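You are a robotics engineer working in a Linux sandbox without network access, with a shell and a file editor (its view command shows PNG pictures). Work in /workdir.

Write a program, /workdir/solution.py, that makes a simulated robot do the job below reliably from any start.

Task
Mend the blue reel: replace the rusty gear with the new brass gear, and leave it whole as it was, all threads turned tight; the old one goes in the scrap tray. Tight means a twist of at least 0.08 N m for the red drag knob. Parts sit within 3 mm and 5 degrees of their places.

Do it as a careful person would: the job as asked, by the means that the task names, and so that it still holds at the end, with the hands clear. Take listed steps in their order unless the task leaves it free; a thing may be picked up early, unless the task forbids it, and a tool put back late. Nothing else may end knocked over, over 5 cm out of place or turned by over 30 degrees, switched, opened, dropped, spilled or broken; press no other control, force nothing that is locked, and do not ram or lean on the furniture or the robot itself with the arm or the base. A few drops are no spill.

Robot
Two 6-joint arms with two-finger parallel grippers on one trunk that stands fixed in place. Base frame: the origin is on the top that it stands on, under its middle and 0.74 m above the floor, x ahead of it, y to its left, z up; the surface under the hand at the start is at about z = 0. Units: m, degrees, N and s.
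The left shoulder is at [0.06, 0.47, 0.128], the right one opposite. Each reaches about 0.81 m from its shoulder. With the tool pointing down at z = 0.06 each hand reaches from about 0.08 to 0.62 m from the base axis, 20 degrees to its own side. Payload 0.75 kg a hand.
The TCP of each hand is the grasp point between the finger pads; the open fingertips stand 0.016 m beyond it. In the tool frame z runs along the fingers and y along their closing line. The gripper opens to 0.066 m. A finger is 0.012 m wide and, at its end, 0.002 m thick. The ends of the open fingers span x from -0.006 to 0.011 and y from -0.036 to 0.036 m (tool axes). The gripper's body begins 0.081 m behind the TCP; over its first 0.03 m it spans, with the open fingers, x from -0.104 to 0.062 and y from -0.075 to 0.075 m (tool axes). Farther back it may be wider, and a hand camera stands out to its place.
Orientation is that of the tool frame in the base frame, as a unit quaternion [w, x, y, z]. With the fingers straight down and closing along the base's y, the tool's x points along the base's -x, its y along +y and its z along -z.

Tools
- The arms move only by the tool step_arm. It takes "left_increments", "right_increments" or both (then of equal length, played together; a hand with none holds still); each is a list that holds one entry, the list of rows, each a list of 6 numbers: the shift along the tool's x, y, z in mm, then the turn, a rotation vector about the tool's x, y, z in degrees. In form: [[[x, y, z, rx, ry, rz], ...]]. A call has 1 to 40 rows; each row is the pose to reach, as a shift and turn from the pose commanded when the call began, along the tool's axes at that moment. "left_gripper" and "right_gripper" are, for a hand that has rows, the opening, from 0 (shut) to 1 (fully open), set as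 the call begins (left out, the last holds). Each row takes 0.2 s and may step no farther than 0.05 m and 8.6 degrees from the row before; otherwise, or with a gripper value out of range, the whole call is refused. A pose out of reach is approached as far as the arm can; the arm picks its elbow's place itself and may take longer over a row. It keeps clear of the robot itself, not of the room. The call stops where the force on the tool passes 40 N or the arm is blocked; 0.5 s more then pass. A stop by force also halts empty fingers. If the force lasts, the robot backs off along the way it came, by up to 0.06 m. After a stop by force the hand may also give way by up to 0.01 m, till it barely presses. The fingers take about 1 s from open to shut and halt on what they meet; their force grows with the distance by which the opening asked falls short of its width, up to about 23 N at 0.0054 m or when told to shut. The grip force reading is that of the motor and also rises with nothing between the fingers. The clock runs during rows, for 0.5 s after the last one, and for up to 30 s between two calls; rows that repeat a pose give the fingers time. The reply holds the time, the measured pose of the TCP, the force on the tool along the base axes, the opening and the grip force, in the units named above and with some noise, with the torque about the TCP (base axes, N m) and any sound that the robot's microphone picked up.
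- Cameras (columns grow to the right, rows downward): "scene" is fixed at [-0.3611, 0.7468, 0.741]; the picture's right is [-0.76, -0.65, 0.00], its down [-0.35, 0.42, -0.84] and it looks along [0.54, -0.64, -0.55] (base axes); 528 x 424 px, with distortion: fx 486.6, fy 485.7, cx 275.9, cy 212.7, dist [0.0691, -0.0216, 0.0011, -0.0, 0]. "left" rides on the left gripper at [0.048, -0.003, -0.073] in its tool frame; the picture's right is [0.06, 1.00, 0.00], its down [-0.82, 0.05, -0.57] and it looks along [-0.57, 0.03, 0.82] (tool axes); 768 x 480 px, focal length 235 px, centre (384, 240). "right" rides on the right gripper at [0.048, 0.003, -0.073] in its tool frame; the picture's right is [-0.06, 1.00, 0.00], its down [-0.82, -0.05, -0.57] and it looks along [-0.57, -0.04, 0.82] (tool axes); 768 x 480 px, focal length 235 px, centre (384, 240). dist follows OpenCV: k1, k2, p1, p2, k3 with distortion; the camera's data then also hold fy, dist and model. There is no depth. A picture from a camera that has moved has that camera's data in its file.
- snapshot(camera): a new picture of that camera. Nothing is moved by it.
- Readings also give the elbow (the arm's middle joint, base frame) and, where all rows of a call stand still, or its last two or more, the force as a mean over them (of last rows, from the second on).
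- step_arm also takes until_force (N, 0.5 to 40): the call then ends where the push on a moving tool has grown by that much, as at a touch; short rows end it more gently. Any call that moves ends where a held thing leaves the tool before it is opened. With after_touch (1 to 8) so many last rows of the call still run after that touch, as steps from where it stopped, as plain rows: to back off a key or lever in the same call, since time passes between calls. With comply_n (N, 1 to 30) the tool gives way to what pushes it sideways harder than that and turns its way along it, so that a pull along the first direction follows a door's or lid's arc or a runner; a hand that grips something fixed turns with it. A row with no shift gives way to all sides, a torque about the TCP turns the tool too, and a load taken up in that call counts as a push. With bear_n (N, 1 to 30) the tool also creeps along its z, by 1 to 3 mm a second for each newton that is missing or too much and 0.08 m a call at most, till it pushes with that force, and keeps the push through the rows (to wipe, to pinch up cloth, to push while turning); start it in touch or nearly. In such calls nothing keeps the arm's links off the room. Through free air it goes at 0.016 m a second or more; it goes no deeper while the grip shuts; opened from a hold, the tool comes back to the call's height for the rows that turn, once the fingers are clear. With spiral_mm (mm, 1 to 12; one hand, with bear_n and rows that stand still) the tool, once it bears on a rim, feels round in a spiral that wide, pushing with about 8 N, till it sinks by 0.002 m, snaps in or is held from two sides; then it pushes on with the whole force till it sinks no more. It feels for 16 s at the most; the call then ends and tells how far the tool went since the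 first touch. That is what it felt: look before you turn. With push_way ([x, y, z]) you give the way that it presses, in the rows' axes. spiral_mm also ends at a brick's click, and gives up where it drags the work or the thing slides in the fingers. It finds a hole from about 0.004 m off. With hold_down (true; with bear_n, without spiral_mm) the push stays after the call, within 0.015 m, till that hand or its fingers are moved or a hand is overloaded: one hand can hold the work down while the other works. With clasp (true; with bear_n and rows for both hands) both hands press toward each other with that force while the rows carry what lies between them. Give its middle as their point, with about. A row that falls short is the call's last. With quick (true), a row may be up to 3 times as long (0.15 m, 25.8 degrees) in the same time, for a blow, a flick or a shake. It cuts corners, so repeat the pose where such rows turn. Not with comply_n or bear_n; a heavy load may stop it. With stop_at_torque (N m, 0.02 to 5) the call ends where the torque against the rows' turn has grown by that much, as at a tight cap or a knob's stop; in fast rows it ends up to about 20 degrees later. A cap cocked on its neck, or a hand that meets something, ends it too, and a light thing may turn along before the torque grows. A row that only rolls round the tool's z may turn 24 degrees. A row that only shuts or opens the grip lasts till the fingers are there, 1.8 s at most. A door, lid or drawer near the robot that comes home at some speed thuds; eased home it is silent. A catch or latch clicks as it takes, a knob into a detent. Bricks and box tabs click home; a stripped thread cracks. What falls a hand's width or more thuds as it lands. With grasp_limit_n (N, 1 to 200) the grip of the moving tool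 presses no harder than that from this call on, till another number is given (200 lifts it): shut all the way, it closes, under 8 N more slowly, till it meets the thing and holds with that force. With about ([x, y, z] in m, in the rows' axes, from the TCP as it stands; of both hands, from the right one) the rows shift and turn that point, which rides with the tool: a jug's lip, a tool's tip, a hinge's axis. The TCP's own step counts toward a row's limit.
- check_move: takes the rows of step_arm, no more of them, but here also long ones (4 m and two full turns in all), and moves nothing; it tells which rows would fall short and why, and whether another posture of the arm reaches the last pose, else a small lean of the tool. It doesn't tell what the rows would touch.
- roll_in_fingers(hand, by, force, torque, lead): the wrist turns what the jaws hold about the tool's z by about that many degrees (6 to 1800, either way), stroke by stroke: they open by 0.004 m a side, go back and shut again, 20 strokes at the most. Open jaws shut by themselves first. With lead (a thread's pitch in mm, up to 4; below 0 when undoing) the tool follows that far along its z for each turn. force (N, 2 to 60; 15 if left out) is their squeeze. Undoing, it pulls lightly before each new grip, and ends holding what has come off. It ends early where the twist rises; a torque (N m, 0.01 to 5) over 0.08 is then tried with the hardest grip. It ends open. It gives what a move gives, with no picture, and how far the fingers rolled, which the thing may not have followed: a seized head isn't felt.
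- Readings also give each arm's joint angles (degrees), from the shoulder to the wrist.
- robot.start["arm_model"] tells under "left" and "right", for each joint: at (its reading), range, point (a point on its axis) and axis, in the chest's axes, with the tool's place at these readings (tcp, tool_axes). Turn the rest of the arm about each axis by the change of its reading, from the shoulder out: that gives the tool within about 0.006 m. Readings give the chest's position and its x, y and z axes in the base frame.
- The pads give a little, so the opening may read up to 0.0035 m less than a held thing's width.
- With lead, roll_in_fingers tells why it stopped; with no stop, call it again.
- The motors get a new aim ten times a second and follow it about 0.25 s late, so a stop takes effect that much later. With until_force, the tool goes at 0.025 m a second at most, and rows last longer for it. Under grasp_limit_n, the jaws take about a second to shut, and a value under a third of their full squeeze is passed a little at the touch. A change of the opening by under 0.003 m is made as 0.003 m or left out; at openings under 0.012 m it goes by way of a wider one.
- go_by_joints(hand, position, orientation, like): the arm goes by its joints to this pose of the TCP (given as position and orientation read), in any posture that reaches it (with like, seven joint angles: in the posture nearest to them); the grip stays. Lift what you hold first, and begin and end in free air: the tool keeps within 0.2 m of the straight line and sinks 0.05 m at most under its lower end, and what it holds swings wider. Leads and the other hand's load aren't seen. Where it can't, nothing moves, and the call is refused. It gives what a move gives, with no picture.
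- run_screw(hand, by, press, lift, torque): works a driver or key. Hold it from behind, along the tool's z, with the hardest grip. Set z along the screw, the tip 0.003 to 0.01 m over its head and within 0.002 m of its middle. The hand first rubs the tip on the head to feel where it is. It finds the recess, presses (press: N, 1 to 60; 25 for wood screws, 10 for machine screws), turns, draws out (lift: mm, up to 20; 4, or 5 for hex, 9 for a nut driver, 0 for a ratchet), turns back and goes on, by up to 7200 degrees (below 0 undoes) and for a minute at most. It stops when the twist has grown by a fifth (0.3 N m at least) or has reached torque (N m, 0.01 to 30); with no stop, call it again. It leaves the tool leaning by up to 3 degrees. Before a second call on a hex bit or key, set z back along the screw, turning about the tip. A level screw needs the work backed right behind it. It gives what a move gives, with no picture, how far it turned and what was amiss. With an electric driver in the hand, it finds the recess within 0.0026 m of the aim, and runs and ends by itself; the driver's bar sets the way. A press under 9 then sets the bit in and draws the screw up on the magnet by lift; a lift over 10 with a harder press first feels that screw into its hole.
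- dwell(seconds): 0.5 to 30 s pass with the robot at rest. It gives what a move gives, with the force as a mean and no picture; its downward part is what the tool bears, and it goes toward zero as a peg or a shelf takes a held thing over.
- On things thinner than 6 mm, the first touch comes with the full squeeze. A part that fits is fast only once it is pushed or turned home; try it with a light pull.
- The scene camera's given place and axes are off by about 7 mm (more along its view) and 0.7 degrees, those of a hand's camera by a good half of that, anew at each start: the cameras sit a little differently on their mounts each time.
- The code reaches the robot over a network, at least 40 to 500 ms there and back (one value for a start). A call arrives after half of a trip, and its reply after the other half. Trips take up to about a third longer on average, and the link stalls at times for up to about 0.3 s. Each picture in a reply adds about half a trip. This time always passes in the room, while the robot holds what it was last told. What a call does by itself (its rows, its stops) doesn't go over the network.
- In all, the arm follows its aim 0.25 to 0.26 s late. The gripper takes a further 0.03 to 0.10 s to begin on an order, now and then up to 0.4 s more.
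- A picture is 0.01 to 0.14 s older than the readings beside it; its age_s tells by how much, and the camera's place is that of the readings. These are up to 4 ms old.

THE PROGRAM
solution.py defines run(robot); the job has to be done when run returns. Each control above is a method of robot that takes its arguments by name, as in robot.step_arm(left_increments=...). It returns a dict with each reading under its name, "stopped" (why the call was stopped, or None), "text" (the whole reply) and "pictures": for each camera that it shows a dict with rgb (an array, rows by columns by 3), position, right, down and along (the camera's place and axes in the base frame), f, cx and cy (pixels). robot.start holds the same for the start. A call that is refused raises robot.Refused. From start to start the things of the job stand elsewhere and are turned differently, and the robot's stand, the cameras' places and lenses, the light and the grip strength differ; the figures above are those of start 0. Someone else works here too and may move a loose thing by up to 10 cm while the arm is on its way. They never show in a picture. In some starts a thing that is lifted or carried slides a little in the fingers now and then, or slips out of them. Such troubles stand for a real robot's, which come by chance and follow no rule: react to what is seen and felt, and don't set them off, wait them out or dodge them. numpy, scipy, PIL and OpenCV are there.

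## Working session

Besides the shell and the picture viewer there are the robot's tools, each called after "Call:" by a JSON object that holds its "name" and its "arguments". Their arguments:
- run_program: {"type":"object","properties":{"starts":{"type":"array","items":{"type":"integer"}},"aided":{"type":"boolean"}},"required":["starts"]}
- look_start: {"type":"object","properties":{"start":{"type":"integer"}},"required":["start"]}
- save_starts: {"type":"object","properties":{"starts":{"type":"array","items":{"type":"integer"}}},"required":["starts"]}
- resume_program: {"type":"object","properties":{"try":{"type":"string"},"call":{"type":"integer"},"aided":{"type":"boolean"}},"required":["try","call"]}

Start 0 reads:
clock: 0.0
left_position: [0.3004, 0.4697, 0.3255]
left_orientation: [-0.004, 0.0, 1.0, 0.001]
left_force: [0.0, 0.3, 1.0]
left_ft_torque: [0.01, 0.0, 0.03]
left_finger_gap: 0.066
left_finger_force: 0.1
left_joint angles: [0.1, -19.2, 0.0, 90.9, -0.1, 108.9, 0.1]
left_elbow: [0.0169, 0.47, 0.4309]
right_position: [0.2882, -0.2066, 0.3042]
right_orientation: [-0.002, -0.001, 1.0, -0.003]
right_force: [-0.4, -0.5, -0.3]
right_ft_torque: [-0.02, 0.02, -0.03]
right_finger_gap: 0.066
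right_finger_force: 0.1
right_joint angles: [49.1, 0.0, 0.0, 75.3, 0.0, 105.1, 49.0]
right_elbow: [0.0991, -0.4249, 0.428]
chest position: [0.0001, -0.0002, 0.1281]
chest axes: [[1.0, 0.0004, 0.0], [-0.0004, 1.0, 0.0], [0.0, 0.0, 1.0]]
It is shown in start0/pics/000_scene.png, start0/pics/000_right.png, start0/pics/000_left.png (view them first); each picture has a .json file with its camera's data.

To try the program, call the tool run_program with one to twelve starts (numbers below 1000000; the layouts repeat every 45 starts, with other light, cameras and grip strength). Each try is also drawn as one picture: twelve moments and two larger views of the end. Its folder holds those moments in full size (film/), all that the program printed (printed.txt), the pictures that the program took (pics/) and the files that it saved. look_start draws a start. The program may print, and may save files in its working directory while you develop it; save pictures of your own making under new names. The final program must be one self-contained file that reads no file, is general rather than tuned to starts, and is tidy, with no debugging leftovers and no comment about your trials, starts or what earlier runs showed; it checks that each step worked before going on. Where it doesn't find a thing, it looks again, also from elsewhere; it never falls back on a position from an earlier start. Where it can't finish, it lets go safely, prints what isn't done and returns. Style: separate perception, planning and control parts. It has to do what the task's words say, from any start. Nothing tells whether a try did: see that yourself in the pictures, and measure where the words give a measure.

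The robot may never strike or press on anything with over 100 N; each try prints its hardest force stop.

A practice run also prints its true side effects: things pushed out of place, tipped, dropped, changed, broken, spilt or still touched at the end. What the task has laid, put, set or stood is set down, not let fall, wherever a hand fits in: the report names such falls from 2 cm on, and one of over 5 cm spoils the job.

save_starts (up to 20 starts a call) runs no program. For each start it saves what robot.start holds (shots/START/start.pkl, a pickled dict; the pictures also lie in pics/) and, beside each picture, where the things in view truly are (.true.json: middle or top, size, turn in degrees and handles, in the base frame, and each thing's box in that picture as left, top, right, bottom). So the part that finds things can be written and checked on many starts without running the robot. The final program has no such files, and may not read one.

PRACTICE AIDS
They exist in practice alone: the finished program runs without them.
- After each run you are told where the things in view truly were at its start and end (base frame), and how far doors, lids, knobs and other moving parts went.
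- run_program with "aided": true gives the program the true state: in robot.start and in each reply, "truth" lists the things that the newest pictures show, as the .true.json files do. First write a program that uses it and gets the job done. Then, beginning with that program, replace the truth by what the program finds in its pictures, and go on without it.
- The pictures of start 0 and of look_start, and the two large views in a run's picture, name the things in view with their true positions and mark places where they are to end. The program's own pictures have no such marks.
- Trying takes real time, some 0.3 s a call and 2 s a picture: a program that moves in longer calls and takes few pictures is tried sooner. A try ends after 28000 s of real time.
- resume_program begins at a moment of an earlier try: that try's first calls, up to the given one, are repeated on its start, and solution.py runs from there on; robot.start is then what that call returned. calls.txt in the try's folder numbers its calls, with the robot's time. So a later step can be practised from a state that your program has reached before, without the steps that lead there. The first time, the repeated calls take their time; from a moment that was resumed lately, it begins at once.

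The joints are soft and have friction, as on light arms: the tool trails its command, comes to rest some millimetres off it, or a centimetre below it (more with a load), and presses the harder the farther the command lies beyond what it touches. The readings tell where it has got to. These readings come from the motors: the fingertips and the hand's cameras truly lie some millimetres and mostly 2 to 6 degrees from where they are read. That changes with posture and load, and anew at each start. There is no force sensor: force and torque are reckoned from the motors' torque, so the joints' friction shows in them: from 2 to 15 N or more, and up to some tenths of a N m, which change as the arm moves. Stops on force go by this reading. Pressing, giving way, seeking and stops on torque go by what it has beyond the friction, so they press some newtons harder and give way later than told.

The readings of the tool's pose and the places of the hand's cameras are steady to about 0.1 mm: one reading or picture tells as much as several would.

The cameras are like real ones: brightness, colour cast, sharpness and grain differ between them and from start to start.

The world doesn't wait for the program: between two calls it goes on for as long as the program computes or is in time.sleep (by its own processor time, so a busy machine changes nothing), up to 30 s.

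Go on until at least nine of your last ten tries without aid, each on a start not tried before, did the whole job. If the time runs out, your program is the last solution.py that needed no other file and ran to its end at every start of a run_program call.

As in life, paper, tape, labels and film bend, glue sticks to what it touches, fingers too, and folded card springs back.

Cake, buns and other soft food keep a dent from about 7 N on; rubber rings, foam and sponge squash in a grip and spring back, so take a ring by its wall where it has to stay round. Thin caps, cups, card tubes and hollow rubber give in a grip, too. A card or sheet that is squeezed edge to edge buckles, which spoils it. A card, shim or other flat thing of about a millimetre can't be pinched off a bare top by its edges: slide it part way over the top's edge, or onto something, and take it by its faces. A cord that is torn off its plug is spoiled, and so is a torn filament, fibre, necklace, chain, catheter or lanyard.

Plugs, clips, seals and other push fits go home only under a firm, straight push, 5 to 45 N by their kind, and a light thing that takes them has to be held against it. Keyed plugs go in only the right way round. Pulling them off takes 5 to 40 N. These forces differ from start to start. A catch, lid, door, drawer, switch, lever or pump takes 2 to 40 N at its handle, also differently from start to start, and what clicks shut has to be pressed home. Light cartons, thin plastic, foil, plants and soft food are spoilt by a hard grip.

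```bash
cd /workdir; ls -laR . | head -50; cat start0/pics/*.json; nproc; free -g; python3 -c "import cv2, scipy, numpy; print(cv2.__version__, scipy.__version__, numpy.__version__)"; pip list 2>/dev/null
```

```text
.:
total 16
drwxr-xr-x  4 agent agent 4096 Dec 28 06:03 .
drwxr-xr-x 22 root  root  4096 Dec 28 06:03 ..
drwxr-xr-x  2 agent agent 4096 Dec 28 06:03 pics
drwxr-xr-x  3 agent agent 4096 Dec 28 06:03 start0

./pics:
total 8
drwxr-xr-x 2 agent agent 4096 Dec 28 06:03 .
drwxr-xr-x 4 agent agent 4096 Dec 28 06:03 ..

./start0:
total 12
drwxr-xr-x 3 agent agent 4096 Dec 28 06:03 .
drwxr-xr-x 4 agent agent 4096 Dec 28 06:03 ..
drwxr-xr-x 2 agent agent 4096 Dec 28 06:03 pics

./start0/pics:
total 1264
drwxr-xr-x 2 agent agent   4096 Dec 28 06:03 .
drwxr-xr-x 3 agent agent   4096 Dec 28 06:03 ..
-rw-r--r-- 1 agent agent    195 Jan  1  1970 000_left.json
-rw-r--r-- 1 agent agent 408162 Jan  1  1970 000_left.png
-rw-r--r-- 1 agent agent    201 Jan  1  1970 000_right.json
-rw-r--r-- 1 agent agent 538273 Jan  1  1970 000_right.png
-rw-r--r-- 1 agent agent    272 Jan  1  1970 000_scene.json
-rw-r--r-- 1 agent agent 319531 Jan  1  1970 000_scene.png
{"position": [0.2526, 0.4675, 0.3986], "right": [-0.0623, 0.9981, 0.0019], "down": [0.822, 0.0502, 0.5673], "along": [0.566, 0.037, -0.8235], "f": 235.4, "cx": 384.0, "cy": 240.0, "age_s": 0.028}{"position": [0.2411, -0.2031, 0.3781], "right": [0.0566, 0.9984, -0.0058], "down": [0.8195, -0.0431, 0.5715], "along": [0.5704, -0.0371, -0.8206], "f": 235.4, "cx": 384.0, "cy": 240.0, "age_s": 0.025}{"position": [-0.3611, 0.7468, 0.741], "right": [-0.7628, -0.6466, 0.0], "down": [-0.354, 0.4177, -0.8368], "along": [0.541, -0.6383, -0.5475], "f": 486.6, "cx": 275.9, "cy": 212.7, "fy": 485.7, "dist": [0.0691, -0.0216, 0.0011, -0.0, 0],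 "model": "radial", "age_s": 0.02}2
               total        used        free      shared  buff/cache   available
Mem:               3           0           3           0           0           3
Swap:              0           0           0
4.12.0 1.16.1 2.3.5
```

View /workdir/start0/pics/000_scene.png

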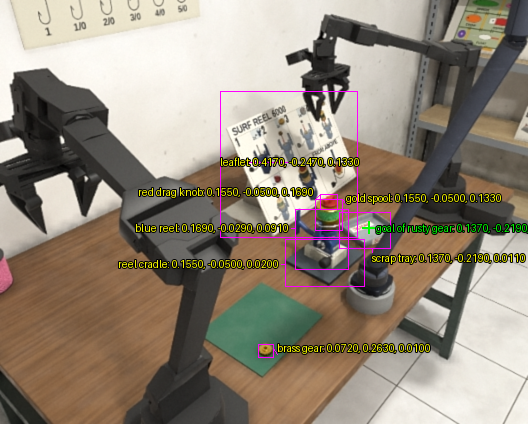

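View /workdir/start0/pics/000_right.png

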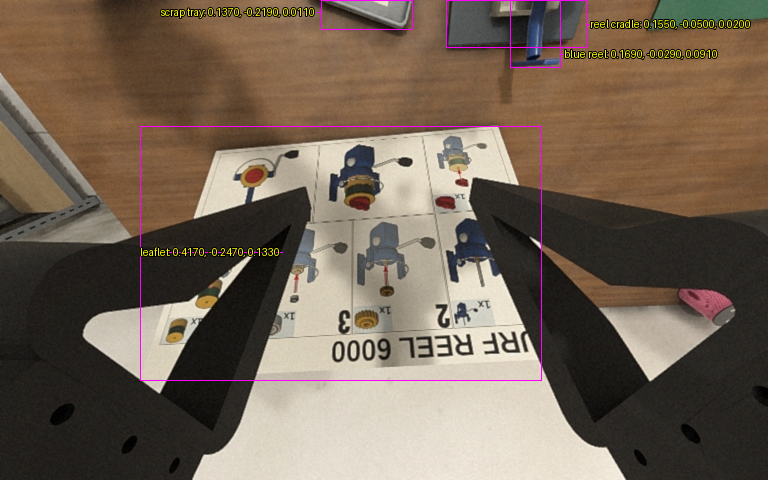

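View /workdir/start0/pics/000_left.png

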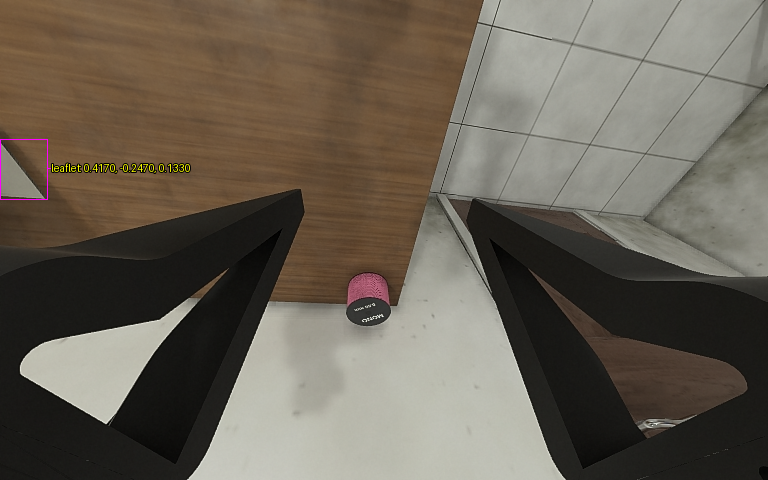

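Call:
{"name": "save_starts", "arguments": {"starts": [0,1,2,3,4,5,6,7,8,9,10,11,12,13,14,15,16,17,18,19]}}

```text
shots/0: start.pkl, pics/000_scene.true.json, pics/000_right.true.json, pics/000_left.true.json
shots/1: start.pkl, pics/000_scene.true.json, pics/000_right.true.json, pics/000_left.true.json
shots/2: start.pkl, pics/000_scene.true.json, pics/000_right.true.json, pics/000_left.true.json
shots/3: start.pkl, pics/000_scene.true.json, pics/000_right.true.json, pics/000_left.true.json
shots/4: start.pkl, pics/000_scene.true.json, pics/000_right.true.json, pics/000_left.true.json
shots/5: start.pkl, pics/000_scene.true.json, pics/000_right.true.json, pics/000_left.true.json
shots/6: start.pkl, pics/000_scene.true.json, pics/000_right.true.json, pics/000_left.true.json
shots/7: start.pkl, pics/000_scene.true.json, pics/000_right.true.json, pics/000_left.true.json
shots/8: start.pkl, pics/000_scene.true.json, pics/000_right.true.json, pics/000_left.true.json
shots/9: start.pkl, pics/000_scene.true.json, pics/000_right.true.json, pics/000_left.true.json
shots/10: start.pkl, pics/000_scene.true.json, pics/000_right.true.json, pics/000_left.true.json
shots/11: start.pkl, pics/000_scene.true.json, pics/000_right.true.json, pics/000_left.true.json
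shots/12: start.pkl, pics/000_scene.true.json, pics/000_right.true.json, pics/000_left.true.json
shots/13: start.pkl, pics/000_scene.true.json, pics/000_right.true.json, pics/000_left.true.json
shots/14: start.pkl, pics/000_scene.true.json, pics/000_right.true.json, pics/000_left.true.json
shots/15: start.pkl, pics/000_scene.true.json, pics/000_right.true.json, pics/000_left.true.json
shots/16: start.pkl, pics/000_scene.true.json, pics/000_right.true.json, pics/000_left.true.json
shots/17: start.pkl, pics/000_scene.true.json, pics/000_right.true.json, pics/000_left.true.json
shots/18: start.pkl, pics/000_scene.true.json, pics/000_right.true.json, pics/000_left.true.json
shots/19: start.pkl, pics/000_scene.true.json, pics/000_right.true.json, pics/000_left.true.json
```

Call:
{"name": "look_start", "arguments": {"start": 1}}

```text
clock: 0.0
left_position: [0.3006, 0.4698, 0.3264]
left_orientation: [-0.003, -0.001, 1.0, 0.001]
left_force: [-0.1, 0.4, -1.0]
left_ft_torque: [-0.01, -0.01, 0.02]
left_finger_gap: 0.066
left_finger_force: 0.0
left_joint angles: [0.1, -19.2, 0.0, 90.7, -0.1, 108.9, 0.1]
left_elbow: [0.0169, 0.4701, 0.4311]
right_position: [0.3212, -0.2682, 0.3038]
right_orientation: [-0.004, -0.001, 1.0, -0.003]
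right_force: [0.6, 0.2, 0.0]
right_ft_torque: [-0.01, 0.04, -0.03]
right_finger_gap: 0.066
right_finger_force: 0.1
right_joint angles: [37.7, -3.6, 0.0, 79.6, 0.0, 104.5, 37.5]
right_elbow: [0.092, -0.445, 0.4309]
chest position: [-0.0001, -0.0, 0.1279]
chest axes: [[1.0, 0.0, 0.0], [0.0, 1.0, 0.0], [0.0, 0.0, 1.0]]
pictures: runs/002_start1/pics/000_scene.png, runs/002_start1/pics/000_right.png, runs/002_start1/pics/000_left.png
```

```bash
cd /workdir; ls -R shots/0; cat shots/0/pics/000_scene.true.json; echo; python3 -c "
import pickle
d=pickle.load(open('shots/0/start.pkl','rb'))
for k,v in d.items():
    if k=='pictures':
        for c,p in v.items(): print(c,{a:(b if a!='rgb' else b.shape) for a,b in p.items()})
    else: print(k,':',v)
"
```

```text
shots/0:
pics
start.pkl

shots/0/pics:
000_left.json
000_left.png
000_left.true.json
000_right.json
000_right.png
000_right.true.json
000_scene.json
000_scene.png
000_scene.true.json
{"time_s": 0.0, "things": [{"name": "brass gear", "centre": [0.072, 0.263, 0.01], "size": [0.024, 0.024, 0.011], "yaw": 79.0, "tilt": 0, "foot_top_z": [0.004, 0.015], "box": [258, 344, 273, 357]}, {"name": "gold spool", "centre": [0.155, -0.05, 0.133], "size": [0.057, 0.057, 0.052], "yaw": -90.0, "tilt": 0, "foot_top_z": [0.107, 0.159], "box": [315, 199, 342, 230]}, {"name": "red drag knob", "centre": [0.155, -0.05, 0.169], "size": [0.038, 0.038, 0.019], "yaw": -90.0, "tilt": 0, "foot_top_z": [0.159, 0.178], "box": [320, 194, 337, 209]}, {"name": "surf scrap", "top": [0.137, -0.219, 0.004], "size": [0.114, 0.094], "yaw": -108.0}, {"name": "leaflet", "centre": [0.417, -0.247, 0.133], "size": [0.42, 0.193, 0.265], "yaw": -88.0, "tilt": 0, "foot_top_z": [0.0, 0.265], "box": [220, 91, 357, 237]}, {"name": "blue reel", "centre": [0.169, -0.029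, 0.091], "size": [0.133, 0.151, 0.158], "yaw": -90.0, "tilt": 0, "foot_top_z": [0.012, 0.17], "box": [295, 209, 348, 269]}, {"name": "scrap tray", "centre": [0.137, -0.219, 0.011], "size": [0.12, 0.1, 0.022], "yaw": -108.0, "tilt": 0, "foot_top_z": [0.0, 0.022], "box": [339, 212, 390, 248]}, {"name": "reel cradle", "centre": [0.155, -0.05, 0.02], "size": [0.15, 0.13, 0.04], "yaw": -90.0, "tilt": 0, "foot_top_z": [0.0, 0.04], "box": [285, 239, 364, 286]}]}
stopped : None
text : clock: 0.0
left_position: [0.3004, 0.4697, 0.3255]
left_orientation: [-0.004, 0.0, 1.0, 0.001]
left_force: [0.0, 0.3, 1.0]
left_ft_torque: [0.01, 0.0, 0.03]
left_finger_gap: 0.066
left_finger_force: 0.1
left_joint angles: [0.1, -19.2, 0.0, 90.9, -0.1, 108.9, 0.1]
left_elbow: [0.0169, 0.47, 0.4309]
right_position: [0.2882, -0.2066, 0.3042]
right_orientation: [-0.002, -0.001, 1.0, -0.003]
right_force: [-0.4, -0.5, -0.3]
right_ft_torque: [-0.02, 0.02, -0.03]
right_finger_gap: 0.066
right_finger_force: 0.1
right_joint angles: [49.1, 0.0, 0.0, 75.3, 0.0, 105.1, 49.0]
right_elbow: [0.0991, -0.4249, 0.428]
chest position: [0.0001, -0.0002, 0.1281]
chest axes: [[1.0, 0.0004, 0.0], [-0.0004, 1.0, 0.0], [0.0, 0.0, 1.0]]
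clock : 0.0
left_position : [0.3004, 0.4697, 0.3255]
left_orientation : [-0.004, 0.0, 1.0, 0.001]
left_force : [0.0, 0.3, 1.0]
left_ft_torque : [0.01, 0.0, 0.03]
left_finger_gap : 0.066
left_finger_force : 0.1
left_joint angles : [0.1, -19.2, 0.0, 90.9, -0.1, 108.9, 0.1]
left_elbow : [0.0169, 0.47, 0.4309]
right_position : [0.2882, -0.2066, 0.3042]
right_orientation : [-0.002, -0.001, 1.0, -0.003]
right_force : [-0.4, -0.5, -0.3]
right_ft_torque : [-0.02, 0.02, -0.03]
right_finger_gap : 0.066
right_finger_force : 0.1
right_joint angles : [49.1, 0.0, 0.0, 75.3, 0.0, 105.1, 49.0]
right_elbow : [0.0991, -0.4249, 0.428]
chest position : [0.0001, -0.0002, 0.1281]
chest axes : [[1.0, 0.0004, 0.0], [-0.0004, 1.0, 0.0], [0.0, 0.0, 1.0]]
scene {'position': array([-0.3611,  0.7468,  0.741 ]), 'right': array([-0.7628, -0.6466,  0.    ]), 'down': array([-0.354 ,  0.4177, -0.8368]), 'along': array([ 0.541 , -0.6383, -0.5475]), 'f': 486.6, 'cx': 275.9, 'cy': 212.7, 'fy': 485.7, 'dist': array([ 0.0691, -0.0216,  0.0011, -0.    ,  0.    ]), 'model': 'radial', 'age_s': 0.02, 'rgb': (424, 528, 3)}
right {'position': array([ 0.2411, -0.2031,  0.3781]), 'right': array([ 0.0566,  0.9984, -0.0058]), 'down': array([ 0.8195, -0.0431,  0.5715]), 'along': array([ 0.5704, -0.0371, -0.8206]), 'f': 235.4, 'cx': 384.0, 'cy': 240.0, 'age_s': 0.025, 'rgb': (480, 768, 3)}
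left {'position': array([0.2526, 0.4675, 0.3986]), 'right': array([-0.0623,  0.9981,  0.0019]), 'down': array([0.822 , 0.0502, 0.5673]), 'along': array([ 0.566 ,  0.037 , -0.8235]), 'f': 235.4, 'cx': 384.0, 'cy': 240.0, 'age_s': 0.028, 'rgb': (480, 768, 3)}
arm_model : {'left': {'at': [0.12, -19.19, 0.01, 90.87, -0.06, 108.88, 0.08], 'range': [[-175.0, 175.0], [-104.0, 70.0], [0.0, 0.0], [2.0, 178.0], [-175.0, 175.0], [-105.0, 126.0], [-175.0, 175.0]], 'point': [[0.06, 0.47, -0.048], [0.06, 0.47, 0.0], [0.06, 0.47, 0.0], [0.0177, 0.4701, 0.3029], [0.2075, 0.4697, 0.3658], [0.3025, 0.4695, 0.3972], [0.3014, 0.4696, 0.2925]], 'axis': [[0.0, 0.0, -1.0], [0.0021, 1.0, 0.0], [0.0, 0.0, 0.0], [0.0021, 1.0, 0.0], [-0.9494, 0.002, -0.3142], [0.0018, 1.0, 0.001], [0.0099, -0.001, 1.0]], 'slides': [False, False, False, False, False, False, False], 'tcp': [0.3006, 0.4697, 0.1975], 'tool_axes': [[-1.0, -0.0004, 0.0091], [-0.0004, 1.0, 0.001], [-0.0091, 0.001, -1.0]]}, 'right': {'at': [49.12, 0.03, 0.0, 75.3, -0.01, 105.11, 49.01], 'range': [[-175.0, 175.0], [-104.0, 70.0], [0.0, 0.0], [2.0, 178.0], [-175.0, 175.0], [-105.0, 126.0], [-175.0, 175.0]], 'point': [[0.06, -0.47, -0.048], [0.06, -0.47, 0.0], [0.06, -0.47, 0.0], [0.0991, -0.4249, 0.3], [0.2257, -0.2786, 0.3507], [0.289, -0.2054, 0.376], [0.2885, -0.2061, 0.2712]], 'axis': [[0.0, 0.0, 1.0], [-0.7561, 0.6545, 0.0], [0.0, 0.0, 0.0], [-0.7561, 0.6545, 0.0], [0.6332, 0.7314, 0.2532], [-0.756, 0.6545, -0.0001], [-0.0049, -0.0059, -1.0]], 'slides': [False, False, False, False, False, False, False], 'tcp': [0.2881, -0.2066, 0.1762], 'tool_axes': [[-1.0, -0.001, 0.0041], [-0.0011, 1.0, -0.0059], [-0.0041, -0.0059, -1.0]]}}
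```

```bash
cd /workdir; python3 -c "
import json
for s in range(20):
    d=json.load(open(f'shots/{s}/pics/000_scene.true.json'))
    print(s)
    for t in (d if isinstance(d,list) else d.get('things',d)):
        print('   ',t)
" | cut -c1-250 | head -60
```

```text
0
    {'name': 'brass gear', 'centre': [0.072, 0.263, 0.01], 'size': [0.024, 0.024, 0.011], 'yaw': 79.0, 'tilt': 0, 'foot_top_z': [0.004, 0.015], 'box': [258, 344, 273, 357]}
    {'name': 'gold spool', 'centre': [0.155, -0.05, 0.133], 'size': [0.057, 0.057, 0.052], 'yaw': -90.0, 'tilt': 0, 'foot_top_z': [0.107, 0.159], 'box': [315, 199, 342, 230]}
    {'name': 'red drag knob', 'centre': [0.155, -0.05, 0.169], 'size': [0.038, 0.038, 0.019], 'yaw': -90.0, 'tilt': 0, 'foot_top_z': [0.159, 0.178], 'box': [320, 194, 337, 209]}
    {'name': 'surf scrap', 'top': [0.137, -0.219, 0.004], 'size': [0.114, 0.094], 'yaw': -108.0}
    {'name': 'leaflet', 'centre': [0.417, -0.247, 0.133], 'size': [0.42, 0.193, 0.265], 'yaw': -88.0, 'tilt': 0, 'foot_top_z': [0.0, 0.265], 'box': [220, 91, 357, 237]}
    {'name': 'blue reel', 'centre': [0.169, -0.029, 0.091], 'size': [0.133, 0.151, 0.158], 'yaw': -90.0, 'tilt': 0, 'foot_top_z': [0.012, 0.17], 'box': [295, 209, 348, 269]}
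    {'name': 'scrap tray', 'centre': [0.137, -0.219, 0.011], 'size': [0.12, 0.1, 0.022], 'yaw': -108.0, 'tilt': 0, 'foot_top_z': [0.0, 0.022], 'box': [339, 212, 390, 248]}
    {'name': 'reel cradle', 'centre': [0.155, -0.05, 0.02], 'size': [0.15, 0.13, 0.04], 'yaw': -90.0, 'tilt': 0, 'foot_top_z': [0.0, 0.04], 'box': [285, 239, 364, 286]}
1
    {'name': 'brass gear', 'centre': [0.336, 0.062, 0.006], 'size': [0.024, 0.024, 0.011], 'yaw': -104.0, 'tilt': 0, 'foot_top_z': [0.0, 0.011], 'box': [248, 189, 257, 197]}
    {'name': 'gold spool', 'centre': [0.155, -0.05, 0.133], 'size': [0.057, 0.057, 0.052], 'yaw': -90.0, 'tilt': 0, 'foot_top_z': [0.107, 0.159], 'box': [224, 214, 249, 244]}
    {'name': 'red drag knob', 'centre': [0.155, -0.05, 0.169], 'size': [0.038, 0.038, 0.019], 'yaw': -90.0, 'tilt': 0, 'foot_top_z': [0.159, 0.178], 'box': [228, 214, 244, 229]}
    {'name': 'surf scrap', 'top': [0.113, -0.286, 0.004], 'size': [0.114, 0.094], 'yaw': -115.0}
    {'name': 'leaflet', 'centre': [0.431, -0.247, 0.133], 'size': [0.42, 0.193, 0.265], 'yaw': -79.0, 'tilt': 0, 'foot_top_z': [0.0, 0.265], 'box': [276, 120, 475, 278]}
    {'name': 'scrap tray', 'centre': [0.113, -0.286, 0.011], 'size': [0.12, 0.1, 0.022], 'yaw': -115.0, 'tilt': 0, 'foot_top_z': [0.0, 0.022], 'box': [273, 289, 331, 350]}
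    {'name': 'blue reel', 'centre': [0.169, -0.029, 0.091], 'size': [0.133, 0.151, 0.158], 'yaw': -90.0, 'tilt': 0, 'foot_top_z': [0.012, 0.17], 'box': [198, 210, 263, 259]}
    {'name': 'reel cradle', 'centre': [0.155, -0.05, 0.02], 'size': [0.15, 0.13, 0.04], 'yaw': -90.0, 'tilt': 0, 'foot_top_z': [0.0, 0.04], 'box': [203, 234, 277, 288]}
2
    {'name': 'brass gear', 'centre': [0.167, 0.251, 0.01], 'size': [0.024, 0.024, 0.011], 'yaw': -164.0, 'tilt': 0, 'foot_top_z': [0.004, 0.015], 'box': [242, 338, 256, 350]}
    {'name': 'gold spool', 'centre': [0.155, -0.05, 0.133], 'size': [0.057, 0.057, 0.052], 'yaw': -90.0, 'tilt': 0, 'foot_top_z': [0.107, 0.159], 'box': [329, 213, 357, 245]}
    {'name': 'red drag knob', 'centre': [0.155, -0.05, 0.169], 'size': [0.038, 0.038, 0.019], 'yaw': -90.0, 'tilt': 0, 'foot_top_z': [0.159, 0.178], 'box': [335, 207, 352, 222]}
    {'name': 'surf scrap', 'top': [0.146, -0.258, 0.004], 'size': [0.114, 0.094], 'yaw': -72.0}
    {'name': 'leaflet', 'centre': [0.464, -0.196, 0.133], 'size': [0.42, 0.193, 0.265], 'yaw': -101.0, 'tilt': 0, 'foot_top_z': [0.0, 0.265], 'box': [197, 109, 349, 238]}
    {'name': 'blue reel', 'centre': [0.169, -0.029, 0.091], 'size': [0.133, 0.151, 0.158], 'yaw': -90.0, 'tilt': 0, 'foot_top_z': [0.012, 0.17], 'box': [307, 223, 363, 285]}
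    {'name': 'scrap tray', 'centre': [0.146, -0.258, 0.011], 'size': [0.12, 0.1, 0.022], 'yaw': -72.0, 'tilt': 0, 'foot_top_z': [0.0, 0.022], 'box': [361, 222, 407, 257]}
    {'name': 'reel cradle', 'centre': [0.155, -0.05, 0.02], 'size': [0.15, 0.13, 0.04], 'yaw': -90.0, 'tilt': 0, 'foot_top_z': [0.0, 0.04], 'box': [298, 255, 380, 304]}
3
    {'name': 'brass gear', 'centre': [0.229, 0.393, 0.006], 'size': [0.024, 0.024, 0.011], 'yaw': -67.0, 'tilt': 0, 'foot_top_z': [0.0, 0.011], 'box': [63, 362, 82, 379]}
    {'name': 'gold spool', 'centre': [0.155, 0.0, 0.133], 'size': [0.057, 0.057, 0.052], 'yaw': -90.0, 'tilt': 0, 'foot_top_z': [0.107, 0.159], 'box': [252, 194, 283, 235]}
    {'name': 'red drag knob', 'centre': [0.155, 0.0, 0.169], 'size': [0.038, 0.038, 0.019], 'yaw': -90.0, 'tilt': 0, 'foot_top_z': [0.159, 0.178], 'box': [257, 190, 278, 210]}
    {'name': 'surf scrap', 'top': [0.139, -0.204, 0.004], 'size': [0.114, 0.094], 'yaw': -96.0}
    {'name': 'blue reel', 'centre': [0.169, 0.021, 0.091], 'size': [0.133, 0.151, 0.158], 'yaw': -90.0, 'tilt': 0, 'foot_top_z': [0.012, 0.17], 'box': [232, 201, 293, 285]}
    {'name': 'leaflet', 'centre': [0.428, -0.164, 0.133], 'size': [0.42, 0.193, 0.265], 'yaw': -75.0, 'tilt': 0, 'foot_top_z': [0.0, 0.265], 'box': [140, 26, 305, 238]}
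    {'name': 'reel cradle', 'centre': [0.155, 0.0, 0.02], 'size': [0.15, 0.13, 0.04], 'yaw': -90.0, 'tilt': 0, 'foot_top_z': [0.0, 0.04], 'box': [218, 233, 318, 303]}
    {'name': 'service mat', 'centre': [0.121, 0.233, 0.002], 'size': [0.2, 0.17, 0.004], 'yaw': -92.0, 'tilt': 0, 'foot_top_z': [0.0, 0.004], 'box': [112, 287, 267, 420]}
    {'name': 'scrap tray', 'centre': [0.139, -0.204, 0.011], 'size': [0.12, 0.1, 0.022], 'yaw': -96.0, 'tilt': 0, 'foot_top_z': [0.0, 0.022], 'box': [303, 188, 365, 240]}
4
    {'name': 'brass gear', 'centre': [0.097, 0.149, 0.01], 'size': [0.024, 0.024, 0.011], 'yaw': -42.0, 'tilt': 0, 'foot_top_z': [0.004, 0.015], 'box': [230, 356, 245, 372]}
    {'name': 'gold spool', 'centre': [0.155, -0.05, 0.133], 'size': [0.057, 0.057, 0.052], 'yaw': -90.0, 'tilt': 0, 'foot_top_z': [0.107, 0.159], 'box': [247, 212, 278, 252]}
    {'name': 'red drag knob', 'centre': [0.155, -0.05, 0.169], 'size': [0.038, 0.038, 0.019], 'yaw': -90.0, 'tilt': 0, 'foot_top_z': [0.159, 0.178], 'box': [252, 209, 273, 231]}
    {'name': 'surf scrap', 'top': [0.13, -0.288, 0.004], 'size': [0.114, 0.094], 'yaw': -71.0}
    {'name': 'leaflet', 'centre': [0.464, -0.188, 0.133], 'size': [0.42, 0.193, 0.265], 'yaw': -88.0, 'tilt': 0, 'foot_top_z': [0.0, 0.265], 'box': [68, 32, 254, 260]}
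    {'name': 'scrap tray', 'centre': [0.13, -0.288, 0.011], 'size': [0.12, 0.1, 0.022], 'yaw': -71.0, 'tilt': 0, 'foot_top_z': [0.0, 0.022], 'box': [298, 178, 348, 226]}
    {'name': 'blue reel', 'centre': [0.169, -0.029, 0.091], 'size': [0.133, 0.151, 0.158], 'yaw': -90.0, 'tilt': 0, 'foot_top_z': [0.012, 0.17], 'box': [221, 222, 287, 302]}
    {'name': 'reel cradle', 'centre': [0.155, -0.05, 0.02], 'size': [0.15, 0.13, 0.04], 'yaw': -90.0, 'tilt': 0, 'foot_top_z': [0.0, 0.04], 'box': [217, 244, 308, 315]}
5
    {'name': 'brass gear', 'centre': [0.159, 0.289, 0.009], 'size': [0.024, 0.024, 0.011], 'yaw': 79.0, 'tilt': 16, 'foot_top_z': [0.0, 0.018], 'box': [185, 222, 197, 229]}
    {'name': 'gold spool', 'centre': [0.155, -0.05, 0.133], 'size': [0.057, 0.057, 0.052], 'yaw': -90.0, 'tilt': 0, 'foot_top_z': [0.107, 0.159], 'box': [292, 211, 320, 246]}
    {'name': 'red drag knob', 'centre': [0.155, -0.05, 0.169], 'size': [0.038, 0.038, 0.019], 'yaw': -90.0, 'tilt': 0, 'foot_top_z': [0.159, 0.178], 'box': [297, 206, 316, 222]}
    {'name': 'surf scrap', 'top': [0.086, -0.231, 0.004], 'size': [0.114, 0.094], 'yaw': -113.0}
    {'name': 'leaflet', 'centre': [0.452, -0.239, 0.133], 'size': [0.42, 0.193, 0.265], 'yaw': -104.0, 'tilt': 0, 'foot_top_z': [0.0, 0.265], 'box': [342, 110, 553, 301]}
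    {'name': 'blue reel', 'centre': [0.169, -0.029, 0.091], 'size': [0.133, 0.151, 0.158], 'yaw': -90.0, 'tilt': 0, 'foot_top_z': [0.012, 0.17], 'box': [256, 216, 329, 273]}
    {'name': 'reel cradle', 'centre': [0.155, -0.05, 0.02], 'size': [0.15, 0.13, 0.04], 'yaw': -90.0, 'tilt': 0, 'foot_top_z': [0.0, 0.04], 'box': [260, 247, 349, 307]}
    {'name': 'scrap tray', 'centre': [0.086, -0.231, 0.011], 'size': [0.12, 0.1, 0.022], 'yaw': -113.0, 'tilt': 0, 'foot_top_z': [0.0, 0.022], 'box': [328, 295, 410, 362]}
6
    {'name': 'brass gear', 'centre': [0.105, 0.147, 0.01], 'size': [0.024, 0.024, 0.011], 'yaw': -48.0, 'tilt': 0, 'foot_top_z': [0.004, 0.015], 'box': [277, 310, 288, 321]}
    {'name': 'gold spool', 'centre': [0.155, -0.05, 0.133], 'size': [0.057, 0.057, 0.052], 'yaw': -90.0, 'tilt': 0, 'foot_top_z': [0.107, 0.159], 'box': [298, 206, 322, 237]}
    {'name': 'red drag knob', 'centre': [0.155, -0.05, 0.169], 'size': [0.038, 0.038, 0.019], 'yaw': -90.0, 'tilt': 0, 'foot_top_z': [0.159, 0.178], 'box': [303, 204, 319, 219]}
    {'name': 'surf scrap', 'top': [0.095, -0.22, 0.004], 'size': [0.114, 0.094], 'yaw': -88.0}
```

Call:
{"name": "save_starts", "arguments": {"starts": [20,21,22,23,24,25,26,27,28,29,30,31,32,33,34,35,36,37,38,39]}}

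```text
shots/20: start.pkl, pics/000_scene.true.json, pics/000_right.true.json, pics/000_left.true.json
shots/21: start.pkl, pics/000_scene.true.json, pics/000_right.true.json, pics/000_left.true.json
shots/22: start.pkl, pics/000_scene.true.json, pics/000_right.true.json, pics/000_left.true.json
shots/23: start.pkl, pics/000_scene.true.json, pics/000_right.true.json, pics/000_left.true.json
shots/24: start.pkl, pics/000_scene.true.json, pics/000_right.true.json, pics/000_left.true.json
shots/25: start.pkl, pics/000_scene.true.json, pics/000_right.true.json, pics/000_left.true.json
shots/26: start.pkl, pics/000_scene.true.json, pics/000_right.true.json, pics/000_left.true.json
shots/27: start.pkl, pics/000_scene.true.json, pics/000_right.true.json, pics/000_left.true.json
shots/28: start.pkl, pics/000_scene.true.json, pics/000_right.true.json, pics/000_left.true.json
shots/29: start.pkl, pics/000_scene.true.json, pics/000_right.true.json, pics/000_left.true.json
shots/30: start.pkl, pics/000_scene.true.json, pics/000_right.true.json, pics/000_left.true.json
shots/31: start.pkl, pics/000_scene.true.json, pics/000_right.true.json, pics/000_left.true.json
shots/32: start.pkl, pics/000_scene.true.json, pics/000_right.true.json, pics/000_left.true.json
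shots/33: start.pkl, pics/000_scene.true.json, pics/000_right.true.json, pics/000_left.true.json
shots/34: start.pkl, pics/000_scene.true.json, pics/000_right.true.json, pics/000_left.true.json
shots/35: start.pkl, pics/000_scene.true.json, pics/000_right.true.json, pics/000_left.true.json
shots/36: start.pkl, pics/000_scene.true.json, pics/000_right.true.json, pics/000_left.true.json
shots/37: start.pkl, pics/000_scene.true.json, pics/000_right.true.json, pics/000_left.true.json
shots/38: start.pkl, pics/000_scene.true.json, pics/000_right.true.json, pics/000_left.true.json
shots/39: start.pkl, pics/000_scene.true.json, pics/000_right.true.json, pics/000_left.true.json
```

Call:
{"name": "save_starts", "arguments": {"starts": [40,41,42,43,44]}}

```text
shots/40: start.pkl, pics/000_scene.true.json, pics/000_right.true.json, pics/000_left.true.json
shots/41: start.pkl, pics/000_scene.true.json, pics/000_right.true.json, pics/000_left.true.json
shots/42: start.pkl, pics/000_scene.true.json, pics/000_right.true.json, pics/000_left.true.json
shots/43: start.pkl, pics/000_scene.true.json, pics/000_right.true.json, pics/000_left.true.json
shots/44: start.pkl, pics/000_scene.true.json, pics/000_right.true.json, pics/000_left.true.json
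```

```bash
cd /workdir; mkdir -p tmp; cat > tmp/tab.py <<'E'
import json,pickle
import numpy as np
names=set()
for s in range(45):
    T={}
    for c in ['scene','left','right']:
        d=json.load(open(f'shots/{s}/pics/000_{c}.true.json'))
        for t in d['things']:
            T[t['name']]=t; names.add(t['name'])
    st=pickle.load(open(f'shots/{s}/start.pkl','rb'))
    def f(n):
        if n not in T: return '-'.ljust(24)
        t=T[n]; return (f"{t['centre'][0]:.3f},{t['centre'][1]:.3f},{t['centre'][2]:.3f}/{t['yaw']:.0f}"+(f"t{t['tilt']}" if t['tilt'] else '')).ljust(24)
    print(s, *[f(n) for n in ['brass gear','red drag knob','blue reel','scrap tray','service mat','leaflet']], np.round(st['pictures']['scene']['position'],2), st['left_position'][:2],st['right_position'])
print(names)
E
python3 tmp/tab.py
python3 -c "
from PIL import Image
for k in range(3):
    W=Image.new('RGB',(528*4,424*4))
    for i in range(16):
        s=k*16+i
        if s<45: W.paste(Image.open(f'shots/{s}/pics/000_scene.png'),((i%4)*528,(i//4)*424))
    W.save(f'tmp/sc{k}.png')
"
```

```text
0 0.072,0.263,0.010/79     0.155,-0.050,0.169/-90   0.169,-0.029,0.091/-90   0.137,-0.219,0.011/-108  -                        0.417,-0.247,0.133/-88   [-0.36  0.75  0.74] [0.3004, 0.4697] [0.2882, -0.2066, 0.3042]
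1 0.336,0.062,0.006/-104   0.155,-0.050,0.169/-90   0.169,-0.029,0.091/-90   0.113,-0.286,0.011/-115  -                        0.431,-0.247,0.133/-79   [-0.24 -0.46  1.  ] [0.3006, 0.4698] [0.3212, -0.2682, 0.3038]
2 0.167,0.251,0.010/-164   0.155,-0.050,0.169/-90   0.169,-0.029,0.091/-90   0.146,-0.258,0.011/-72   -                        0.464,-0.196,0.133/-101  [-0.3   0.74  0.66] [0.3003, 0.4705] [0.3023, -0.1857, 0.3029]
3 0.229,0.393,0.006/-67    0.155,0.000,0.169/-90    0.169,0.021,0.091/-90    0.139,-0.204,0.011/-96   0.121,0.233,0.002/-92    0.428,-0.164,0.133/-75   [-0.36  0.55  0.81] [0.2833, 0.2136] [0.285, -0.0573, 0.3018]
4 0.097,0.149,0.010/-42    0.155,-0.050,0.169/-90   0.169,-0.029,0.091/-90   0.130,-0.288,0.011/-71   -                        0.464,-0.188,0.133/-88   [-0.21  0.57  0.96] [0.3006, 0.4697] [0.3029, -0.2891, 0.3471]
5 0.159,0.289,0.009/79t16  0.155,-0.050,0.169/-90   0.169,-0.029,0.091/-90   0.086,-0.231,0.011/-113  -                        0.452,-0.239,0.133/-104  [-0.53 -0.44  0.68] [0.3005, 0.47] [0.2947, -0.1961, 0.3032]
6 0.105,0.147,0.010/-48    0.155,-0.050,0.169/-90   0.169,-0.029,0.091/-90   0.095,-0.220,0.011/-88   0.125,0.227,0.002/-108   0.451,-0.176,0.133/-99   [-0.35  0.86  1.12] [0.3004, 0.4703] [0.3159, -0.275, 0.3035]
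7 0.189,0.265,0.010/-115   0.155,-0.050,0.169/-90   0.169,-0.029,0.091/-90   0.135,-0.241,0.011/-125  -                        0.416,-0.211,0.133/-76   [-0.34 -0.69  1.2 ] [0.2998, 0.4704] [0.3103, -0.1716, 0.3032]
8 0.156,0.133,0.010/-112   0.155,-0.050,0.169/-90   0.169,-0.029,0.091/-90   0.131,-0.288,0.011/-123  -                        0.424,-0.201,0.133/-100  [-0.3   0.81  1.16] [0.3, 0.4703] [0.2773, -0.2202, 0.3037]
9 0.081,0.301,0.010/-82    0.155,-0.050,0.169/-90   0.169,-0.029,0.091/-90   0.132,-0.284,0.011/-82   -                        0.447,-0.225,0.133/-89   [-0.3   0.61  0.92] [0.3002, 0.4701] [0.2783, -0.2203, 0.3039]
10 0.138,0.251,0.010/127    0.155,-0.100,0.169/-90   -                        0.094,-0.284,0.011/-57   -                        0.452,-0.299,0.133/-106  [-0.59 -0.38  0.71] [0.3003, 0.4698] [0.3059, -0.4318, 0.3427]
11 0.313,0.043,0.006/-142   0.155,-0.050,0.169/-90   -                        0.120,-0.241,0.011/-63   -                        0.408,-0.216,0.133/-102  [-0.26 -0.48  0.91] [0.3001, 0.4699] [0.3759, -0.3814, 0.304]
12 0.196,0.314,0.008/-126t15 0.155,-0.050,0.169/-90   0.169,-0.029,0.091/-90   0.145,-0.269,0.011/-113  0.151,0.215,0.002/-97    0.457,-0.191,0.133/-88   [-0.6  -0.96  1.36] [0.3004, 0.4706] [0.2849, -0.2108, 0.3037]
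13 0.071,0.332,0.006/-59    0.155,-0.050,0.169/-90   0.169,-0.029,0.091/-90   0.129,-0.238,0.011/-100  0.125,0.190,0.002/-90    0.448,-0.184,0.133/-94   [-0.19  0.62  0.83] [0.2777, 0.0856] [0.2869, -0.2079, 0.3033]
14 0.048,0.184,0.010/-50    0.155,-0.050,0.169/-90   0.169,-0.029,0.091/-90   0.086,-0.267,0.011/-126  -                        0.447,-0.179,0.133/-74   [-0.63  0.62  1.18] [0.3003, 0.4699] [0.3142, -0.2769, 0.304]
15 0.062,0.076,0.006/69     0.155,-0.050,0.169/-90   0.169,-0.029,0.091/-90   0.143,-0.242,0.011/-96   0.120,0.217,0.002/-96    0.400,-0.173,0.133/-91   [-0.44 -0.56  1.23] [0.3004, 0.4703] [0.2884, -0.304, 0.3046]
16 0.236,0.118,0.006/82     0.155,-0.050,0.169/-90   0.169,-0.029,0.091/-90   0.144,-0.233,0.011/-115  -                        0.446,-0.187,0.133/-91   [-0.27 -0.47  0.89] [0.3005, 0.47] [0.2965, -0.2957, 0.3393]
17 0.151,0.115,0.010/41     0.155,-0.050,0.169/-90   0.169,-0.029,0.091/-90   0.088,-0.224,0.011/-125  -                        0.450,-0.241,0.133/-92   [-0.5   0.75  1.17] [0.3, 0.4703] [0.319, -0.2709, 0.304]
18 0.085,0.086,0.009/105t18 0.155,-0.050,0.169/-90   -                        0.127,-0.286,0.011/-105  -                        0.467,-0.207,0.133/-83   [-0.89  0.94  1.31] [0.3001, 0.4698] [0.3717, -0.3683, 0.3041]
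19 0.231,0.336,0.008/28t12  0.155,0.000,0.169/-90    0.168,0.021,0.091/-90    0.149,-0.168,0.011/-90   0.138,0.264,0.002/-90    0.440,-0.137,0.133/-95   [-0.38 -0.52  0.65] [0.2887, 0.2064] [0.2734, -0.097, 0.3027]
20 0.264,0.114,0.006/10     0.155,-0.050,0.169/-90   0.169,-0.029,0.091/-90   0.145,-0.257,0.011/-69   -                        0.410,-0.217,0.133/-106  [-0.07  0.58  0.95] [0.2998, 0.4703] [0.2934, -0.2988, 0.3331]
21 0.332,0.088,0.006/1      0.155,-0.050,0.169/-90   0.169,-0.029,0.091/-90   0.161,-0.240,0.011/-87   -                        0.400,-0.201,0.133/-100  [-0.37 -0.52  0.7 ] [0.3008, 0.4696] [0.3007, -0.2915, 0.3304]
22 0.140,0.337,0.010/173    0.155,0.000,0.169/-90    0.169,0.021,0.091/-90    0.157,-0.195,0.011/-118  0.152,0.266,0.002/-76    0.399,-0.171,0.133/-92   [-0.33 -0.58  0.69] [0.3089, 0.1735] [0.2836, -0.0633, 0.3019]
23 0.158,0.137,0.010/-125   0.155,-0.050,0.169/-90   0.169,-0.029,0.091/-90   0.111,-0.214,0.011/-80   -                        0.403,-0.193,0.133/-89   [-0.33 -0.34  0.97] [0.3002, 0.4702] [0.2767, -0.221, 0.3032]
24 0.072,0.203,0.010/121    0.155,-0.050,0.169/-90   0.169,-0.029,0.091/-90   0.126,-0.266,0.011/-95   0.119,0.220,0.002/-93    0.417,-0.227,0.133/-83   [-0.56  0.78  1.11] [0.3001, 0.4704] [0.3546, -0.3412, 0.3037]
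25 0.342,0.043,0.006/173    0.155,-0.050,0.169/-90   -                        0.095,-0.251,0.011/-52   -                        0.436,-0.222,0.133/-98   [-0.15  0.67  0.89] [0.3001, 0.4698] [0.3585, -0.409, 0.304]
26 0.195,0.203,0.010/-117   0.155,-0.050,0.169/-90   0.169,-0.029,0.091/-90   0.111,-0.249,0.011/-73   -                        0.428,-0.210,0.133/-89   [-0.36 -0.45  0.89] [0.3, 0.4699] [0.2742, -0.2246, 0.3038]
27 0.323,0.074,0.006/-112   0.155,-0.050,0.169/-90   0.169,-0.029,0.091/-90   0.134,-0.276,0.011/-63   0.136,0.219,0.002/-86    0.418,-0.201,0.133/-74   [-0.95  0.99  1.16] [0.3003, 0.47] [0.3115, -0.2787, 0.3038]
28 0.264,0.264,0.006/131    0.155,-0.050,0.169/-90   0.169,-0.029,0.091/-90   0.126,-0.263,0.011/-84   -                        0.468,-0.183,0.133/-74   [-0.99  0.89  1.2 ] [0.3002, 0.47] [0.2791, -0.218, 0.332]
29 0.235,0.164,0.006/72     0.155,-0.050,0.169/-90   0.169,-0.029,0.091/-90   0.139,-0.246,0.011/-90   -                        0.396,-0.216,0.133/-88   [-0.45 -0.55  0.7 ] [0.3003, 0.4698] [0.2759, -0.2225, 0.3041]
30 0.175,0.308,0.010/-103   0.155,-0.050,0.169/-90   0.169,-0.029,0.091/-90   0.128,-0.229,0.011/-101  0.100,0.223,0.002/-88    0.408,-0.206,0.133/-88   [-0.25  0.41  0.92] [0.2816, 0.0706] [0.2593, -0.1302, 0.3032]
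31 0.223,0.228,0.010/31     0.155,0.000,0.169/-90    0.168,0.021,0.091/-90    0.085,-0.231,0.011/-67   0.140,0.261,0.002/-68    0.469,-0.122,0.133/-84   [-0.15  0.64  0.7 ] [0.2672, 0.1136] [0.3121, -0.168, 0.3029]
32 0.256,0.113,0.006/46     0.155,-0.050,0.169/-90   0.169,-0.029,0.091/-90   0.112,-0.284,0.011/-119  -                        0.403,-0.231,0.133/-96   [-0.52  0.98  0.86] [0.3973, 0.4699] [0.3587, -0.3593, 0.3045]
33 0.364,0.056,0.006/18     0.155,-0.050,0.169/-90   0.169,-0.029,0.091/-90   0.163,-0.266,0.011/-107  -                        0.438,-0.219,0.133/-85   [-0.45 -0.65  1.14] [0.3007, 0.4705] [0.2733, -0.2255, 0.3043]
34 0.317,0.141,0.006/-89    0.155,-0.050,0.169/-90   0.169,-0.029,0.091/-90   0.092,-0.246,0.011/-102  -                        0.471,-0.231,0.133/-96   [-0.4  -0.37  0.92] [0.3004, 0.4704] [0.2792, -0.2186, 0.304]
35 0.266,0.264,0.006/-167   0.155,-0.050,0.169/-90   0.169,-0.029,0.091/-90   0.163,-0.227,0.011/-94   0.107,0.227,0.002/-91    0.404,-0.216,0.133/-91   [-0.6  -0.96  0.52] [0.3001, 0.4703] [0.3127, -0.1671, 0.3032]
36 0.317,0.316,0.006/84     0.155,-0.050,0.169/-90   0.169,-0.029,0.091/-90   0.124,-0.252,0.011/-100  0.118,0.220,0.002/-85    0.468,-0.196,0.133/-88   [-0.35 -0.69  0.58] [0.2797, 0.0786] [0.3108, -0.1703, 0.3026]
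37 0.326,0.087,0.006/-125   0.155,-0.050,0.169/-90   0.169,-0.029,0.091/-90   0.135,-0.249,0.011/-110  -                        0.462,-0.173,0.133/-86   [-0.36  0.56  0.87] [0.3006, 0.4702] [0.2878, -0.3037, 0.344]
38 0.359,0.183,0.006/6      0.155,-0.050,0.169/-90   0.169,-0.029,0.091/-90   0.100,-0.252,0.011/-111  -                        0.454,-0.239,0.133/-102  [-0.36 -0.42  0.88] [0.397, 0.47] [0.3123, -0.28, 0.3039]
39 0.259,0.172,0.006/-100   0.155,-0.050,0.169/-90   0.169,-0.029,0.091/-90   0.144,-0.250,0.011/-88   -                        0.403,-0.185,0.133/-90   [-0.19  0.57  0.94] [0.3003, 0.47] [0.3309, -0.3123, 0.3039]
40 0.308,-0.010,0.006/156   0.155,-0.050,0.169/-90   0.169,-0.029,0.091/-90   0.149,-0.224,0.011/-121  0.138,0.225,0.002/-82    0.465,-0.205,0.133/-96   [-0.28 -0.37  0.93] [0.3, 0.4701] [0.3351, -0.3704, 0.3044]
41 0.190,0.200,0.010/-145   0.155,-0.050,0.169/-90   0.169,-0.029,0.091/-90   0.125,-0.226,0.011/-86   0.131,0.213,0.002/-92    0.446,-0.205,0.133/-80   [-0.25  0.39  0.85] [0.2813, 0.0712] [0.2976, -0.192, 0.3034]
42 0.194,0.160,0.010/10     0.155,-0.050,0.169/-90   0.169,-0.029,0.091/-90   0.085,-0.226,0.011/-112  -                        0.429,-0.246,0.133/-74   [-0.31 -0.77  1.22] [0.3013, 0.47] [0.2985, -0.2934, 0.3489]
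43 0.128,0.089,0.009/155t16 0.155,-0.050,0.169/-90   -                        0.125,-0.259,0.011/-82   -                        0.430,-0.240,0.133/-81   [-0.37  0.7   0.71] [0.3002, 0.4701] [0.3613, -0.418, 0.3039]
44 0.246,0.261,0.006/157    0.155,0.000,0.169/-90    0.169,0.021,0.091/-90    0.161,-0.214,0.011/-65   0.131,0.266,0.002/-91    0.439,-0.141,0.133/-101  [-0.24 -0.57  0.67] [0.2687, 0.1093] [0.2611, -0.1271, 0.3319]
{'gold spool', 'blue reel', 'white bulk line', 'brass gear', 'service mat', 'scrap tray', 'red drag knob', 'surf scrap', 'reel cradle', 'leaflet'}
```

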